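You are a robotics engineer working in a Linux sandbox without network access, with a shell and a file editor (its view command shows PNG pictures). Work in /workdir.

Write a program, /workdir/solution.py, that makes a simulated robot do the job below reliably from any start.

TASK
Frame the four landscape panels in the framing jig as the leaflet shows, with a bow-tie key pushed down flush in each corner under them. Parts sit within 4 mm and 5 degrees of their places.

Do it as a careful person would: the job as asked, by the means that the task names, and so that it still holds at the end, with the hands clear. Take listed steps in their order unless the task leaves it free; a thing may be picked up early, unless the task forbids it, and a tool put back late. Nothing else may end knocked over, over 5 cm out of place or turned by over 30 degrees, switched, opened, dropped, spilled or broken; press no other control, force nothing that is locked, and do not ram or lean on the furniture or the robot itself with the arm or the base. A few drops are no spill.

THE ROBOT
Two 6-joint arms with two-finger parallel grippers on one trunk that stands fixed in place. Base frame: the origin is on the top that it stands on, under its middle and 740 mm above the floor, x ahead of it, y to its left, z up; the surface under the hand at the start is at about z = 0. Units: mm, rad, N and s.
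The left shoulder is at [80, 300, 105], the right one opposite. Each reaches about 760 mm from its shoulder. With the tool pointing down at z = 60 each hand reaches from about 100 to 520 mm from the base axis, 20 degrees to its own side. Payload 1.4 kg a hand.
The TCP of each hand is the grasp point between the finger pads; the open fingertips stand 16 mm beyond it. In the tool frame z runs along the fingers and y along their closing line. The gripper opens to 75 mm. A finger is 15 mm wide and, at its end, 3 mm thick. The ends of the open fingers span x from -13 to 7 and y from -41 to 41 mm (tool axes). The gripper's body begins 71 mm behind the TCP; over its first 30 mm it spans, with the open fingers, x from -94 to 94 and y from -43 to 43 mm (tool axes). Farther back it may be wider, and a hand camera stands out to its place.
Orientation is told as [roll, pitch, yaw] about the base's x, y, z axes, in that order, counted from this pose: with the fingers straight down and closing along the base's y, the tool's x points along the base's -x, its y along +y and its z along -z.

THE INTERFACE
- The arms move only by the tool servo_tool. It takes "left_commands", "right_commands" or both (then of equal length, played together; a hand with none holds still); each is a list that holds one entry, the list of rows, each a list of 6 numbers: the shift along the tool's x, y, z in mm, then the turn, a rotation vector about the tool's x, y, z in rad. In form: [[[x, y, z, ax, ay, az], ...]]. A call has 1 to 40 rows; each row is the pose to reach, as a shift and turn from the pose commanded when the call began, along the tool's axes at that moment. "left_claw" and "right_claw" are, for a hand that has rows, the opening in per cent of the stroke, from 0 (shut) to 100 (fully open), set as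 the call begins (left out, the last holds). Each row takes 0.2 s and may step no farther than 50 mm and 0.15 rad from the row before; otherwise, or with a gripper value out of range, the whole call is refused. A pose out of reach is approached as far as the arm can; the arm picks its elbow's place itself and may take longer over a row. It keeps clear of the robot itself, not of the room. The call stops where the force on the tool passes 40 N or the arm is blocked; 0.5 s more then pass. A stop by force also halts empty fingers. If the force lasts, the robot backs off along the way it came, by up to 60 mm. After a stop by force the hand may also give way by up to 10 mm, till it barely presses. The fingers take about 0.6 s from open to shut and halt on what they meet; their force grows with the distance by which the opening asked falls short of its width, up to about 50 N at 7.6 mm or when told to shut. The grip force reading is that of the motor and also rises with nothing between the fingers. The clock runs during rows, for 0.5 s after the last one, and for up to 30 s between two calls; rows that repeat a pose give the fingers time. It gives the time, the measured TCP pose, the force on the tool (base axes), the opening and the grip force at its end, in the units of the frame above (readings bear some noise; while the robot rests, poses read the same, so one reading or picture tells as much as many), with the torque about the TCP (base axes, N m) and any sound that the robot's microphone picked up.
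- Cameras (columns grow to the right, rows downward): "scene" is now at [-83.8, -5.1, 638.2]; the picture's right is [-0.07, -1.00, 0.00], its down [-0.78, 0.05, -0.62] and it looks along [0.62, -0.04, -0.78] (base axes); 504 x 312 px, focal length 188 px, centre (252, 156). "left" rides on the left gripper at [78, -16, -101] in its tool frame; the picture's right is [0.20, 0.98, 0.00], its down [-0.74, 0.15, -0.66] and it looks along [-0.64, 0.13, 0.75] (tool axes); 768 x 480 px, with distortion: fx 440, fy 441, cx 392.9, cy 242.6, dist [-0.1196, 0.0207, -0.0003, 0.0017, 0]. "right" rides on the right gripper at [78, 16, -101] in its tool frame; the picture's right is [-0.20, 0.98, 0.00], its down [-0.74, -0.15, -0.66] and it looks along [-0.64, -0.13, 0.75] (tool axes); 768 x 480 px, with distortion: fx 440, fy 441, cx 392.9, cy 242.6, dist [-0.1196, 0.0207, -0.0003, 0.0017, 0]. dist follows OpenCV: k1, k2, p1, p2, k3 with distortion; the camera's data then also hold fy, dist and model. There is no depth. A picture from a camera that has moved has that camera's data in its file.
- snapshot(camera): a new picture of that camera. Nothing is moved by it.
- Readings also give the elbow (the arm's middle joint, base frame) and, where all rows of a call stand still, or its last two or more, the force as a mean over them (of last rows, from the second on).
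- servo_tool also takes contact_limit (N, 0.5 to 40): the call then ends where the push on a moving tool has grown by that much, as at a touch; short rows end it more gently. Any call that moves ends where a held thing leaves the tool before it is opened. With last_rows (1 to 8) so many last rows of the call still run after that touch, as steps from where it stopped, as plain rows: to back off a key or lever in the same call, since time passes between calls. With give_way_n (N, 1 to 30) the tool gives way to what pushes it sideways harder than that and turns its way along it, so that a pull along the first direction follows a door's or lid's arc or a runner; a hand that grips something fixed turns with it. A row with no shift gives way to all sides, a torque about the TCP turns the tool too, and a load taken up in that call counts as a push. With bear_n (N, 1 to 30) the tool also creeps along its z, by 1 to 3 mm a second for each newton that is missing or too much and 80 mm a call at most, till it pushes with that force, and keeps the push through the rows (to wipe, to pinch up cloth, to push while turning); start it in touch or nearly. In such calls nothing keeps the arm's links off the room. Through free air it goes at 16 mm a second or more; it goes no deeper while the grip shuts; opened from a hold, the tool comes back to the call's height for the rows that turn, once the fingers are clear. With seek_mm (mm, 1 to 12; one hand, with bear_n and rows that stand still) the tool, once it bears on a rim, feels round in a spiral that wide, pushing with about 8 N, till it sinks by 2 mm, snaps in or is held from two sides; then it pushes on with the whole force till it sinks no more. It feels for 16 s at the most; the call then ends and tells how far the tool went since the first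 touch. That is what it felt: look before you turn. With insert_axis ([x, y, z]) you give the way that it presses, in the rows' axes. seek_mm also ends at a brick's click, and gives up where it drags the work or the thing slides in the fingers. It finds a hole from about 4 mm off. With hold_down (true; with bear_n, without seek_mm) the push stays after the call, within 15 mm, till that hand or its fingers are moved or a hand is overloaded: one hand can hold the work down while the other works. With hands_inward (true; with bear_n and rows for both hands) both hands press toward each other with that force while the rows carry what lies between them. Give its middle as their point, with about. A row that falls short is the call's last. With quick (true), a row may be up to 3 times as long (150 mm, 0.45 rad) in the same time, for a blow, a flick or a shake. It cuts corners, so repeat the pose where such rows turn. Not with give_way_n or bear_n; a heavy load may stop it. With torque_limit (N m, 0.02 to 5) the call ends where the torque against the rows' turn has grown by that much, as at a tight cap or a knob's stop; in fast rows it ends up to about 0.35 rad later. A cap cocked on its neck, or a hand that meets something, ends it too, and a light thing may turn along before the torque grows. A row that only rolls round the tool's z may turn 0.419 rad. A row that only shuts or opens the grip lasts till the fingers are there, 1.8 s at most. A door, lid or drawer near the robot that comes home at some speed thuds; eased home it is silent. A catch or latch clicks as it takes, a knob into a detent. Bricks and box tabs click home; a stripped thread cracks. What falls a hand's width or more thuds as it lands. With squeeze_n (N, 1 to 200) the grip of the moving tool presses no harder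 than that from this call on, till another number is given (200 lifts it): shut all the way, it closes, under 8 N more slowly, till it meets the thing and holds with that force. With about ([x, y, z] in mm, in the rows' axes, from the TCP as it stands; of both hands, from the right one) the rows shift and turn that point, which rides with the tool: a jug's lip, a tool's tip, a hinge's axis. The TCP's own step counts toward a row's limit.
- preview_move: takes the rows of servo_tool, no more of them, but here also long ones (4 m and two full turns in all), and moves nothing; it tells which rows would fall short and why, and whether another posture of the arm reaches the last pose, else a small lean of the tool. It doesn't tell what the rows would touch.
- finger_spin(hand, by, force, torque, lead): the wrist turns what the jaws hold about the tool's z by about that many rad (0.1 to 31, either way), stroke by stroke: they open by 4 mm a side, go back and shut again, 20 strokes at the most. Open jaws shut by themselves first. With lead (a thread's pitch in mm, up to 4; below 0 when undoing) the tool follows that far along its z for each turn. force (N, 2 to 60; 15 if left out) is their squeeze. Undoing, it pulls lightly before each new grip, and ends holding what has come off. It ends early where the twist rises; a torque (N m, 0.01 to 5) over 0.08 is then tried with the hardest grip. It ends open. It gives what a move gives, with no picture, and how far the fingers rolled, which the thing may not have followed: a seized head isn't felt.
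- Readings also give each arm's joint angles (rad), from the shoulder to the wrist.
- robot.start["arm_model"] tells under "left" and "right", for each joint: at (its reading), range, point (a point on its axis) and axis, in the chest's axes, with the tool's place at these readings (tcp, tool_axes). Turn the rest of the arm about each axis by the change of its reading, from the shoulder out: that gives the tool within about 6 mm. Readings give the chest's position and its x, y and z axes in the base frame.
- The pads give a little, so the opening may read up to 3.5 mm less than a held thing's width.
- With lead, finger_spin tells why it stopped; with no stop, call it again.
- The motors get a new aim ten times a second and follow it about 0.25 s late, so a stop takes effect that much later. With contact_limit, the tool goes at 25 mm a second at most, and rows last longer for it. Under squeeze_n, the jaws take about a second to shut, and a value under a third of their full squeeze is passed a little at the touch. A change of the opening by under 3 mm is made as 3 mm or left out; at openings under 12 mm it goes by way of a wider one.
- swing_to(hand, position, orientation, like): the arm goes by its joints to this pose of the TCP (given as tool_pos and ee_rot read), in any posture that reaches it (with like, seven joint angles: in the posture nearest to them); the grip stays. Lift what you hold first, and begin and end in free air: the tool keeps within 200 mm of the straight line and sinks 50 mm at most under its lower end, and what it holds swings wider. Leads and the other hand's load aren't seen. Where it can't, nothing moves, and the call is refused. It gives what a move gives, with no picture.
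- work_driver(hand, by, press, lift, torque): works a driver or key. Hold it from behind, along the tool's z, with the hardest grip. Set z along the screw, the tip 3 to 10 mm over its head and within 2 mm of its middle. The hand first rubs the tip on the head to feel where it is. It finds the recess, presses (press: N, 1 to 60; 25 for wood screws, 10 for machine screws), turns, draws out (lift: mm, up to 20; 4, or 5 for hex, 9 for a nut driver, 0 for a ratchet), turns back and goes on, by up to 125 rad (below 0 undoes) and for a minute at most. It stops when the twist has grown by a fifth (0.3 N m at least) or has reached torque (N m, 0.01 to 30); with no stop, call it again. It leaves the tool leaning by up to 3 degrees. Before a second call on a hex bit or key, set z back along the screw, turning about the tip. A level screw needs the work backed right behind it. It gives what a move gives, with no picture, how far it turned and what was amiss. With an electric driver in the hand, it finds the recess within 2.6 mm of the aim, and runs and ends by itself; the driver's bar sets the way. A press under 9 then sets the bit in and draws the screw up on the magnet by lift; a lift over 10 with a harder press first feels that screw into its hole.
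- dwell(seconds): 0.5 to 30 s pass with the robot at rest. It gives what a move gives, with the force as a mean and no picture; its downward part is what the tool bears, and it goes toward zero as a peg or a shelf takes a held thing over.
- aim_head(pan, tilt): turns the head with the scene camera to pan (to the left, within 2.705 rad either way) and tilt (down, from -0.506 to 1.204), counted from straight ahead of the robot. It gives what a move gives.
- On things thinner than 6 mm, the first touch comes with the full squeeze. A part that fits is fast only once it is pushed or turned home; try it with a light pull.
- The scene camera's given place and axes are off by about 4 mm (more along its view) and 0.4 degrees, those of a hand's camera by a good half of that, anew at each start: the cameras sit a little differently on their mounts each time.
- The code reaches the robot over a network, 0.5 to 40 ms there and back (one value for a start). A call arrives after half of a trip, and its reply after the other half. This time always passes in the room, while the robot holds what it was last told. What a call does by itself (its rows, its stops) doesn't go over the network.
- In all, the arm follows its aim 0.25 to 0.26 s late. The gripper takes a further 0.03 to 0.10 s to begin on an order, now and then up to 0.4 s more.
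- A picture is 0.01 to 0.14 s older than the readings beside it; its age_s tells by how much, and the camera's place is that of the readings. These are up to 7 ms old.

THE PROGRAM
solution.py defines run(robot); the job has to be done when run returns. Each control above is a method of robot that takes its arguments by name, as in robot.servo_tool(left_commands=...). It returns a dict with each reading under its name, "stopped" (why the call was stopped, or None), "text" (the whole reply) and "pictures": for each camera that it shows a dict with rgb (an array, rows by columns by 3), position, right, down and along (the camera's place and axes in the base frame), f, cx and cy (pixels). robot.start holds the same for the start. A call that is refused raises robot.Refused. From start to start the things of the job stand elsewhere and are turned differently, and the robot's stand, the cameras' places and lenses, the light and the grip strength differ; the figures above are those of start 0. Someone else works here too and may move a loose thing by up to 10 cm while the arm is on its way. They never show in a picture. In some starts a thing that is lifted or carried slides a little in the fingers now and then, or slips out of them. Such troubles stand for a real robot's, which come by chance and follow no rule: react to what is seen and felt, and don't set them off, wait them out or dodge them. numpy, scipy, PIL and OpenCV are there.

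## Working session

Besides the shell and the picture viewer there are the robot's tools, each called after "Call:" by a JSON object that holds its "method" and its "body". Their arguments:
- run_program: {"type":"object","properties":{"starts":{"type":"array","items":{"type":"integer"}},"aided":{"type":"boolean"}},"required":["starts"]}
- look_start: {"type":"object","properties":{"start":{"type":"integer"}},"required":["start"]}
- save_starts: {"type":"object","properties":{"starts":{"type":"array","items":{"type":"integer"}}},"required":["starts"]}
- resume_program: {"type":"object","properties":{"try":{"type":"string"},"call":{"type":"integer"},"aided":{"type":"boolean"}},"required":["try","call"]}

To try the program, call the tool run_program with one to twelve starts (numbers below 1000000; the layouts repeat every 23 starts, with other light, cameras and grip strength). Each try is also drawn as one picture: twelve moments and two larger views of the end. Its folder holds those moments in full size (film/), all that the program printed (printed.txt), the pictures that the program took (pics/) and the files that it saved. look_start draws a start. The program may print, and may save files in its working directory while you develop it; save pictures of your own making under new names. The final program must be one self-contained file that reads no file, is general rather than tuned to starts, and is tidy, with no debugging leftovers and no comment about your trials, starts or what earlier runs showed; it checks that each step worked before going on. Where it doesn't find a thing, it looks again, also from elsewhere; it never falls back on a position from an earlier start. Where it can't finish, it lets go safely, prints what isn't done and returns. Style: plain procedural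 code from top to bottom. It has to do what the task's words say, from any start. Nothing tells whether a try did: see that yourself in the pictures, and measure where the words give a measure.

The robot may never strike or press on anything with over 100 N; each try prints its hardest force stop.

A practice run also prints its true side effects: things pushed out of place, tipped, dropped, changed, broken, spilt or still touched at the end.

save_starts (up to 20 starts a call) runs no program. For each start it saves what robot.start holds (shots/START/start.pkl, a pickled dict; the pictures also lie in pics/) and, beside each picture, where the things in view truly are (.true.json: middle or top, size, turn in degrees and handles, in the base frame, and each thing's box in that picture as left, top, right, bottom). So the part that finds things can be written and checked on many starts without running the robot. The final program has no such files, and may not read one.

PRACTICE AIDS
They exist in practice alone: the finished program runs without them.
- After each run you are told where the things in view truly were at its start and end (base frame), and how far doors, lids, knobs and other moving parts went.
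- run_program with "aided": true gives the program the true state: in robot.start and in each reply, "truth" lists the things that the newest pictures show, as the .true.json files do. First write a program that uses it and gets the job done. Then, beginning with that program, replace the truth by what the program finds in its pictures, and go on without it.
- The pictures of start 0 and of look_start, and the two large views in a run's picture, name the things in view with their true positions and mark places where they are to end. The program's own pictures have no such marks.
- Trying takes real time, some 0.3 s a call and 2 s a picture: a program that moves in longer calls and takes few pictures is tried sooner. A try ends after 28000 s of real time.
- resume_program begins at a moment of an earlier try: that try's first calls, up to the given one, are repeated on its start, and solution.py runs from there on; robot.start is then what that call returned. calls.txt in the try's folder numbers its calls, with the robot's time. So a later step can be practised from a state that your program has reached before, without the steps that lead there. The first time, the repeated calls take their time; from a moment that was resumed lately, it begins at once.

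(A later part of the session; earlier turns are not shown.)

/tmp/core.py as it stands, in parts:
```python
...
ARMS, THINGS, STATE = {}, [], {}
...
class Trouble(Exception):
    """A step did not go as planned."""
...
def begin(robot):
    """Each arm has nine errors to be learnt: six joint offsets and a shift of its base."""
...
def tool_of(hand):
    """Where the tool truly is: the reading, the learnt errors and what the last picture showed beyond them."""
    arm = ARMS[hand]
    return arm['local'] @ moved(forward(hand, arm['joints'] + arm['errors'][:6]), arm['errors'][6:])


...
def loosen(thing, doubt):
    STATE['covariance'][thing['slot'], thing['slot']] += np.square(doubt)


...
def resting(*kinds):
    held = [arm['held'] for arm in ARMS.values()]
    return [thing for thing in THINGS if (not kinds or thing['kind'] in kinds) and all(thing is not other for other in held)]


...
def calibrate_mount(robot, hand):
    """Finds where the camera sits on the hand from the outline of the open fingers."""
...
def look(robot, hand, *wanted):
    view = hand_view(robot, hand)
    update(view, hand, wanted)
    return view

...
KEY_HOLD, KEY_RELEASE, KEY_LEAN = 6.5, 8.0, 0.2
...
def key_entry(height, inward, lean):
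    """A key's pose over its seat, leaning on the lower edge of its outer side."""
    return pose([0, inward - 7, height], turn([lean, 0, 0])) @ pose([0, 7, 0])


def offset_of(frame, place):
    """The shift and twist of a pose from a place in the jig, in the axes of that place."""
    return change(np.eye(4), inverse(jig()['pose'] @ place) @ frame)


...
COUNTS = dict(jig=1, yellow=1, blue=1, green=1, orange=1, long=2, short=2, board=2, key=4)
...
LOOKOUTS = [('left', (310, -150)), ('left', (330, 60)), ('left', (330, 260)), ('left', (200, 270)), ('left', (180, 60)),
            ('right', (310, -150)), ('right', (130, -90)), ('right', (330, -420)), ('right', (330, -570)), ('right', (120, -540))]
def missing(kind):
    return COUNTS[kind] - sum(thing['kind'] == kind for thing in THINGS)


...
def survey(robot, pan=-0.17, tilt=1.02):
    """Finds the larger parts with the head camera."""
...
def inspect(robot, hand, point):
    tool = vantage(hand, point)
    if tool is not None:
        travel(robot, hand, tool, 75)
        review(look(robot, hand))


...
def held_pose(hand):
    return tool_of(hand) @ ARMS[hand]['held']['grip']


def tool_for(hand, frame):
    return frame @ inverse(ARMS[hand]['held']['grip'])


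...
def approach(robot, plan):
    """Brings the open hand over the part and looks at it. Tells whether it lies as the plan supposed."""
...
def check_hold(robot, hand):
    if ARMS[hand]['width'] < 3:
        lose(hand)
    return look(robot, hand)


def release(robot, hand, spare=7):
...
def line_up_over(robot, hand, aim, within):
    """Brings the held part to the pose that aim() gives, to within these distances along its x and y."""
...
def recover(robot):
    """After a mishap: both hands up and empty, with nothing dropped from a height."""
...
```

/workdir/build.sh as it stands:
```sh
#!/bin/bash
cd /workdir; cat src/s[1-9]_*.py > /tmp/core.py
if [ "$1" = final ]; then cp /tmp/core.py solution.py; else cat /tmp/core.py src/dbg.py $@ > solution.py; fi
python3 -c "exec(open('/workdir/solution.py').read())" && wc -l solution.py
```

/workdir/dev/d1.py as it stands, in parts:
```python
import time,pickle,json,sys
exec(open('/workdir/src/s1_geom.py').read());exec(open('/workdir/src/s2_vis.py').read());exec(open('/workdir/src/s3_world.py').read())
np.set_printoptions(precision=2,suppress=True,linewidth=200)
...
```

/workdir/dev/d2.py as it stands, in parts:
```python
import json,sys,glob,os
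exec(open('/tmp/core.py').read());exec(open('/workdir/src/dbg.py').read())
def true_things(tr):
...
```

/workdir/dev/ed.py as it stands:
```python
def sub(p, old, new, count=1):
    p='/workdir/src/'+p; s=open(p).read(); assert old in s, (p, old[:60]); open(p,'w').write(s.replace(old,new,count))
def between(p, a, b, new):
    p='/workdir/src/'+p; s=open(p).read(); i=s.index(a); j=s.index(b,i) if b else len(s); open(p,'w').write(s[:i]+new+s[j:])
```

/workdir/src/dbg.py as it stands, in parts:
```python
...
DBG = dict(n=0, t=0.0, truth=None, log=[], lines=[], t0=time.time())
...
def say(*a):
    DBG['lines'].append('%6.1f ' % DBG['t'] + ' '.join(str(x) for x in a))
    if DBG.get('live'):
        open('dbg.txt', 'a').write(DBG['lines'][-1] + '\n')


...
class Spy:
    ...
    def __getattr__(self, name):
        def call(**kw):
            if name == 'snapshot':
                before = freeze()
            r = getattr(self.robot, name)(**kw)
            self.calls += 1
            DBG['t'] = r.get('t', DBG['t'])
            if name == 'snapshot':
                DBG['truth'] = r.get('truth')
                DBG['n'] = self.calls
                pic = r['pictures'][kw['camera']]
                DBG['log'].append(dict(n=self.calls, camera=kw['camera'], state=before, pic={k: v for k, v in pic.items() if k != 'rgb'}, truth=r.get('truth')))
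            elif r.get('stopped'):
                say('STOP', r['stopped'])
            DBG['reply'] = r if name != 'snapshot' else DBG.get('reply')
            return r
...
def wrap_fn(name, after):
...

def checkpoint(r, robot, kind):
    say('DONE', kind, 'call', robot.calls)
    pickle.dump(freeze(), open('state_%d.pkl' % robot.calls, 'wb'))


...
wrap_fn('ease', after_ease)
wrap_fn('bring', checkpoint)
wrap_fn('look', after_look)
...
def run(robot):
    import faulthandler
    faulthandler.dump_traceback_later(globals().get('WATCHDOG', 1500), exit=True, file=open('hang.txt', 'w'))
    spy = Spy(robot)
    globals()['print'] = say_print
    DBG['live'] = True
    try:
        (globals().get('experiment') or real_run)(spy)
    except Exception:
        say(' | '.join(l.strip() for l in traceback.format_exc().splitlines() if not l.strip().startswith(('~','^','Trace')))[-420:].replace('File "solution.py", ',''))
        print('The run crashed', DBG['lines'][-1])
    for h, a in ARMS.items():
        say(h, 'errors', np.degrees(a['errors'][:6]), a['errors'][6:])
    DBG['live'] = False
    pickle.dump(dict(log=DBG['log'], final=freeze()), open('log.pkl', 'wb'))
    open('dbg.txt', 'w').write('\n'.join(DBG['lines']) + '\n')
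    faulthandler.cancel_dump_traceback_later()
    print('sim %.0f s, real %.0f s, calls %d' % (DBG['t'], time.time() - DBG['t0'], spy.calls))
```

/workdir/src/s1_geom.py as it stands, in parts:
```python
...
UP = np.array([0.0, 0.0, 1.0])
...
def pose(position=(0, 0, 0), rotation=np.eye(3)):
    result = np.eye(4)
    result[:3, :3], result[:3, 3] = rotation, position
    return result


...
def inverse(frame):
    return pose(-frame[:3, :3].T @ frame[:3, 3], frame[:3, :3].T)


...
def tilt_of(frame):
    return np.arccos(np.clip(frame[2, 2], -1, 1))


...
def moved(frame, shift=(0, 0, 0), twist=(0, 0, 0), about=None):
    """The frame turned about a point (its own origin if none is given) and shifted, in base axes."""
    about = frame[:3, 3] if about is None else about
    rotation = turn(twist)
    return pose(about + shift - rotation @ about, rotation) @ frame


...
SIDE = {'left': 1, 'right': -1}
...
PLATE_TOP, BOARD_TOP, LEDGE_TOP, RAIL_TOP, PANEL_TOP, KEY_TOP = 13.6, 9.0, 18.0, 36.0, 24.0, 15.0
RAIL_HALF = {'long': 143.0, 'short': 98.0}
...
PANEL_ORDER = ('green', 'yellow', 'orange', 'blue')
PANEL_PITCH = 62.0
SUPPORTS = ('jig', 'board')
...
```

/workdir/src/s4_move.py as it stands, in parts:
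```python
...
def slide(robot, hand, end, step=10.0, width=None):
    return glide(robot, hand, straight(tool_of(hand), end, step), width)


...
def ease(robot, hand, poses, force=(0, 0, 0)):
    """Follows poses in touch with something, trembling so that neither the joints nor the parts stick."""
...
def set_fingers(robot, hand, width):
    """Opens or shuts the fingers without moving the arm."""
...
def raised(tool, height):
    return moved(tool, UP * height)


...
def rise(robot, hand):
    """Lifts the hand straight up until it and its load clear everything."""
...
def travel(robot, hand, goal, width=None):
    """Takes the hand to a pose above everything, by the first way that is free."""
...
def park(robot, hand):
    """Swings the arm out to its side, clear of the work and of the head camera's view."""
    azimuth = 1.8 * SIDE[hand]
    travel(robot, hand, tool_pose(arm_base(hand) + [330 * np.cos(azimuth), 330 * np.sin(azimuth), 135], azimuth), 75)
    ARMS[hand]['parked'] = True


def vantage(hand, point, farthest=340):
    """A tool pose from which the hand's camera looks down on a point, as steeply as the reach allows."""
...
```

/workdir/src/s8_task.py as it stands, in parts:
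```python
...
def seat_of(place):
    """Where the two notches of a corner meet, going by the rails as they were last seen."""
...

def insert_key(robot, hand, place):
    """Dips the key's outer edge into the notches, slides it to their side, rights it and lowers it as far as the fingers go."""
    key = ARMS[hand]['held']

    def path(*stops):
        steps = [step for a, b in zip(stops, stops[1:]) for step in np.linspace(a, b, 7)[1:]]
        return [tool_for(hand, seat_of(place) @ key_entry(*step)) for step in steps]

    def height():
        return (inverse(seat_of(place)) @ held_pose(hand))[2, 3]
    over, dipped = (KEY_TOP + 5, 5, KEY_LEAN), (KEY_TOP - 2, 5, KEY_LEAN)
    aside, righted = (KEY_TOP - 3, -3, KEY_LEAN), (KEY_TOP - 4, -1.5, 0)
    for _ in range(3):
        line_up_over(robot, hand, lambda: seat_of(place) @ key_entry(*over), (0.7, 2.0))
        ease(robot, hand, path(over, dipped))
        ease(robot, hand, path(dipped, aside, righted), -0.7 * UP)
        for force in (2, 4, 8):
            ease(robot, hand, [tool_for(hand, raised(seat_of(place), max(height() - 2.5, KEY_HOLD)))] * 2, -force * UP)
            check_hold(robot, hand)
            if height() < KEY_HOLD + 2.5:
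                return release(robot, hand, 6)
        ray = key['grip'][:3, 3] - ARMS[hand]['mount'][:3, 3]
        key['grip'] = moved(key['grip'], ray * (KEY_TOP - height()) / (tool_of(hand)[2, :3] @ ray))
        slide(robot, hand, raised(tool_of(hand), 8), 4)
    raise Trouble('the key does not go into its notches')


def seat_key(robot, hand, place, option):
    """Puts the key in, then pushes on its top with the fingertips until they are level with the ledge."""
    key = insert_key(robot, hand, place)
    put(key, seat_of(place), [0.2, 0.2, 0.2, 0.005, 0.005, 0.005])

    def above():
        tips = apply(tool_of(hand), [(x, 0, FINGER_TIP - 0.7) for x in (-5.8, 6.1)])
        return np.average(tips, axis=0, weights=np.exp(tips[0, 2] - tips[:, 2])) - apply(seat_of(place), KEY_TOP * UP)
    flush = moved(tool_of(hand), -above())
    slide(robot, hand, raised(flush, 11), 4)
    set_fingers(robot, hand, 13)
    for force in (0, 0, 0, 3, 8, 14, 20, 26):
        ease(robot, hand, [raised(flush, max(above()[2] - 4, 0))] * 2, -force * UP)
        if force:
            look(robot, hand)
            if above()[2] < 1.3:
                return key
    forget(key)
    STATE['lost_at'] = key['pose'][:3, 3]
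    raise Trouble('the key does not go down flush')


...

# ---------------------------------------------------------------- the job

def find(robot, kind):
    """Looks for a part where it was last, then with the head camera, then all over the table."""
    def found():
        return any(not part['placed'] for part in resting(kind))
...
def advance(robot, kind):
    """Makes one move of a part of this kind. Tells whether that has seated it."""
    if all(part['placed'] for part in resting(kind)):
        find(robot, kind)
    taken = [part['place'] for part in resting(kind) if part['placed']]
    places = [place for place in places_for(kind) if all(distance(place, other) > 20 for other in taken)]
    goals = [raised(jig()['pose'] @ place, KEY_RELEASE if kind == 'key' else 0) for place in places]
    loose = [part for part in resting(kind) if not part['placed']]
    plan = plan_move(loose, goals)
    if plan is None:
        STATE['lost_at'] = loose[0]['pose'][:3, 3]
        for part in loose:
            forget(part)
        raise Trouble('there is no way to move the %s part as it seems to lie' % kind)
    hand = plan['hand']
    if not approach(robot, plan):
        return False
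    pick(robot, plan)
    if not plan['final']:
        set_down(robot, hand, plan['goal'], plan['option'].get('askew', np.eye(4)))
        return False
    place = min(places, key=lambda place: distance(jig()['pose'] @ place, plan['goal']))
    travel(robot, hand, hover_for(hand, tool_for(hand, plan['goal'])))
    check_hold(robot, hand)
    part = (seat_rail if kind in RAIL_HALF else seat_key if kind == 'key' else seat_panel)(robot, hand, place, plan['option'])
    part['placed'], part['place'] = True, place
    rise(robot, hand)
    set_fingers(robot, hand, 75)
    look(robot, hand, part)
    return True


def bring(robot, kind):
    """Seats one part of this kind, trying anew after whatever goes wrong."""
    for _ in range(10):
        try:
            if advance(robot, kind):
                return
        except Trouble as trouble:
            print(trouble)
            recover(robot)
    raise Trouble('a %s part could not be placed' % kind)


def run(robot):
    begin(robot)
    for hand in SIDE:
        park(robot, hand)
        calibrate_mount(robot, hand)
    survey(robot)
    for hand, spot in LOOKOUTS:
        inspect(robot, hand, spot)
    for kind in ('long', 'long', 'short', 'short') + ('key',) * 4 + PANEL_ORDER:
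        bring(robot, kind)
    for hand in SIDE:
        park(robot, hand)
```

```bash
cd /workdir && nproc && free -g | head -2 && cat > /tmp/e1.py <<'EOF'
exec(open('/workdir/dev/ed.py').read())
F='/workdir/src/s8_task.py'
sub('/workdir/src/s1_geom.py','PANEL_PITCH = 62.0','PANEL_PITCH = 63.2')
s=open(F).read()
a=s.index('def insert_key'); b=s.index('def seat_key')
s=s[:a]+'''def insert_key(robot, hand, place):
    """Dips the key's outer edge into the notches, works it to their side, rights it and lowers it as far as the fingers go."""
    key = ARMS[hand]['held']

    def at(along, *entry):
        return seat_of(place) @ pose([along, 0, 0]) @ key_entry(*entry)

    def path(rows, *stops):
        return [tool_for(hand, at(*step)) for a, b in zip(stops, stops[1:]) for step in np.linspace(a, b, rows + 1)[1:]]

    def height():
        return (inverse(seat_of(place)) @ held_pose(hand))[2, 3]
    over, dip = (0, KEY_TOP + 4, 4, KEY_LEAN), KEY_TOP - 2
    zigzag = [(along, dip, inward, KEY_LEAN) for along, inward in ((0, 4), (1.5, 3), (-1.5, 2), (1, 0.5), (0, -1))]
    for _ in range(4):
        line_up_over(robot, hand, lambda: at(*over), (1.3, 2.3))
        ease(robot, hand, path(3, over, *zigzag), -1.2 * UP)
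        ease(robot, hand, path(6, (0, dip - 0.5, -1.5, KEY_LEAN), (0, dip - 2, -1, 0)), -3 * UP)
        for force in (2, 4, 8):
            ease(robot, hand, [tool_for(hand, raised(seat_of(place), max(height() - 2.5, KEY_HOLD)))] * 2, -force * UP)
            check_hold(robot, hand)
            if height() < KEY_HOLD + 2.5:
                return release(robot, hand, 6)
        ray = key['grip'][:3, 3] - ARMS[hand]['mount'][:3, 3]
        key['grip'] = moved(key['grip'], ray * np.clip(KEY_TOP - height(), -2, 2) / (tool_of(hand)[2, :3] @ ray))
        slide(robot, hand, raised(tool_of(hand), 8), 4)
    raise Trouble('the key does not go into its notches')


'''+s[b:]
a=s.index("    part['placed'], part['place'] = True, place")
s=s[:a]+'''    part['placed'], part['place'] = True, place
    rise(robot, hand)
    set_fingers(robot, hand, 75)
    look(robot, hand, part)
    if kind != 'key':
        confirm(robot, hand, part)


def sits_right(part):
    miss = offset_of(part['pose'], part['place'])
    reach = np.ptp(part['shape']['corners'], axis=0).max() / 2
    limit = 1.6 if part['kind'] in RAIL_HALF else 3
    return part['seen'] and abs(miss[:2]).max() < limit and abs(miss[5]) * reach < limit and abs(miss[2]) < 3 and tilt_of(part['pose']) < 0.06


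def confirm(robot, hand, part):
    """A part that does not seem to sit right is looked at again from higher up, and counts as loose if it is so."""
    for _ in range(2):
        tool = vantage(hand, part['pose'][:3, 3], 250)
        if sits_right(part) or tool is None:
            return
        loosen(part, [3, 3, 2, 0.03, 0.03, 0.03])
        travel(robot, hand, tool, 75)
        look(robot, hand, part)
    part['placed'] = sits_right(part)


def seated(kind):
    return sum(part['placed'] for part in resting(kind))


def bring(robot, kind):
    """Seats all parts of this kind, trying anew after whatever goes wrong."""
    for _ in range(8 + 6 * COUNTS[kind]):
        try:
            if seated(kind) < COUNTS[kind]:
                advance(robot, kind)
        except (Trouble, robot.Refused) as trouble:
            print(trouble)
            recover(robot)
    if seated(kind) < COUNTS[kind]:
        raise Trouble('the %s parts could not all be placed' % kind)


def prepare(robot):
    """Finds the cameras' places on the hands, then the parts, learning the arms' errors on the way."""
    for hand in SIDE:
        park(robot, hand)
        calibrate_mount(robot, hand)
    for pan, tilt in ((-0.17, 1.02), (0.0, 0.9), (-0.4, 1.0)):
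        if missing('jig'):
            survey(robot, pan, tilt)
    if missing('jig'):
        raise Trouble('the jig cannot be found')
    for hand, spot in LOOKOUTS:
        try:
            inspect(robot, hand, spot)
        except (Trouble, robot.Refused) as trouble:
            print(trouble)
            recover(robot)


def run(robot):
    begin(robot)
    try:
        prepare(robot)
        for kind in ORDER:
            bring(robot, kind)
    except (Trouble, robot.Refused) as trouble:
        print(trouble)
        recover(robot)
    for hand in SIDE:
        try:
            park(robot, hand)
        except (Trouble, robot.Refused) as trouble:
            print(trouble)
    undone = ['%d x %s' % (COUNTS[kind] - seated(kind), kind) for kind in ORDER if seated(kind) < COUNTS[kind]]
    print('Not placed: ' + ', '.join(undone) if undone else 'The frame is finished.')
'''
s=s.replace('''    """Makes one move of a part of this kind. Tells whether that has seated it."""''','''    """Makes one move of a part of this kind: to its place, or to where it can be taken better."""''')
s=s.replace('''    if not approach(robot, plan):
        return False''','''    if not approach(robot, plan):
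        return''').replace('''np.eye(4)))
        return False''','''np.eye(4)))
        return''')
s=s.replace('''# ---------------------------------------------------------------- the job
''','''# ---------------------------------------------------------------- the job

ORDER = ('long', 'short', 'key') + PANEL_ORDER

''')
open(F,'w').write(s)
D='/workdir/src/dbg.py'
sub(D,"def checkpoint(r, robot, kind):\n    say('DONE', kind, 'call', robot.calls)","def checkpoint(r, robot, kind):\n    say('DONE', kind, seated(kind), 'call', robot.calls)")
sub(D,"wrap_fn('bring', checkpoint)","wrap_fn('advance', checkpoint)")
sub(D,"get('WATCHDOG', 1500)","get('WATCHDOG', 1700)")
sub(D,"            r = getattr(self.robot, name)(**kw)\n","            if time.time() - DBG['t0'] > globals().get('LIMIT', 1500):\n                raise KeyError('out of real time')\n            r = getattr(self.robot, name)(**kw)\n")
EOF
python3 /tmp/e1.py && ./build.sh && cat dev/t15.py | head -40; cat dev/log.sh; cat tab.py | head -20
```

```text
2
               total        used        free      shared  buff/cache   available
Mem:               3           0           3           0           0           3
#!/bin/bash
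# usage: log.sh RUN [from_t] [to_t]
cat /workdir/runs/$1*/dbg.txt | awk -v a=${2:-0} -v b=${3:-99999} '$1>=a && $1<=b' | sed -E 's/loc\[[^]]*\] //; s/(ye|bl|gr|or|bo)[01]\.[0-9]+ ?//g; s/ (ji|lo|sh)[01]\.[0-9]+//g; s/ +/ /g' | cut -c1-${W:-170}
import json,sys
for s in range(23):
    d={}
    for c in ['scene','left','right']:
        for t in json.load(open(f'shots/{s}/pics/000_{c}.true.json'))['things']:
            d[(t['name'],tuple(t['centre']))]=t
    print('start',s)
    for k in sorted(d):
        t=d[k]; print('   ',t['name'][:24].ljust(24),t['centre'],t['yaw'],t['tilt'], t['size'] if s<1 or 'panel' not in t['name'] and 'rail' not in t['name'] and 'key' not in t['name'] and 'jig' not in t['name'] and 'board' not in t['name'] else '', {a:b for a,b in t.items() if a not in('name','centre','yaw','tilt','size','box','foot_top_z')} or '')
Traceback (most recent call last):
  File "/tmp/e1.py", line 3, in <module>
    sub('/workdir/src/s1_geom.py','PANEL_PITCH = 62.0','PANEL_PITCH = 63.2')
    ~~~^^^^^^^^^^^^^^^^^^^^^^^^^^^^^^^^^^^^^^^^^^^^^^^^^^^^^^^^^^^^^^^^^^^^^
  File "<string>", line 2, in sub
FileNotFoundError: [Errno 2] No such file or directory: '/workdir/src//workdir/src/s1_geom.py'
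```

```bash
cd /workdir && cat dev/ed.py; sed -i "s#sub('/workdir/src/s1_geom.py'#sub('s1_geom.py'#; s#D='/workdir/src/dbg.py'#D='dbg.py'#" /tmp/e1.py && python3 /tmp/e1.py && ./build.sh && python3 tab.py | awk '/start/{printf "\n%s: ", $2} !/start/{ if ($NF+0>3 ) printf "%s %s(t%s) ", $1,$2,$NF}'
```

```text
def sub(p, old, new, count=1):
    p='/workdir/src/'+p; s=open(p).read(); assert old in s, (p, old[:60]); open(p,'w').write(s.replace(old,new,count))
def between(p, a, b, new):
    p='/workdir/src/'+p; s=open(p).read(); i=s.index(a); j=s.index(b,i) if b else len(s); open(p,'w').write(s[:i]+new+s[j:])
1934 solution.py

0: blue landscape(t24.0]) bow-tie key(t15.0]) bow-tie key(t15.0]) bow-tie key(t15.0]) framing jig(t26.0]) framing leaflet(t265.0]) green landscape(t24.0]) long frame(t36.0]) long frame(t36.0]) moulding board(t9.0]) orange landscape(t24.0]) paint pail(t172.0]) picture board(t9.0]) short frame(t36.0]) short frame(t36.0]) yellow landscape(t24.0]) 
1: framing leaflet(t265.0]) 
2: framing leaflet(t265.0]) paint pail(t172.0]) 
3: bow-tie key(t180) framing leaflet(t265.0]) 
4: paint pail(t17.0]) 
5: framing leaflet(t265.0]) 
6: framing leaflet(t265.0]) paint pail(t172.0]) 
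7: bow-tie key(t42) paint pail(t172.0]) 
8: framing leaflet(t265.0]) orange landscape(t6) short frame(t9) short frame(t4) 
9: bow-tie key(t43) framing leaflet(t265.0]) short frame(t7) 
10: paint pail(t172.0]) paint pail(t17.0]) short frame(t11) 
11: paint pail(t172.0]) 
12: paint pail(t172.0]) short frame(t19) 
13: bow-tie key(t38) bow-tie key(t90) framing leaflet(t265.0]) 
14: framing leaflet(t265.0]) 
15: framing leaflet(t265.0]) paint pail(t172.0]) short frame(t7) 
16: framing leaflet(t265.0]) paint pail(t172.0]) 
17: framing leaflet(t265.0]) short frame(t4) 
18: framing leaflet(t265.0]) paint pail(t172.0]) paint pail(t17.0]) 
19: framing leaflet(t265.0]) short frame(t6) 
20: framing leaflet(t265.0]) paint pail(t172.0]) short frame(t9) 
21: framing leaflet(t265.0]) short frame(t7) 
22: paint pail(t172.0]) short frame(t6) 
```

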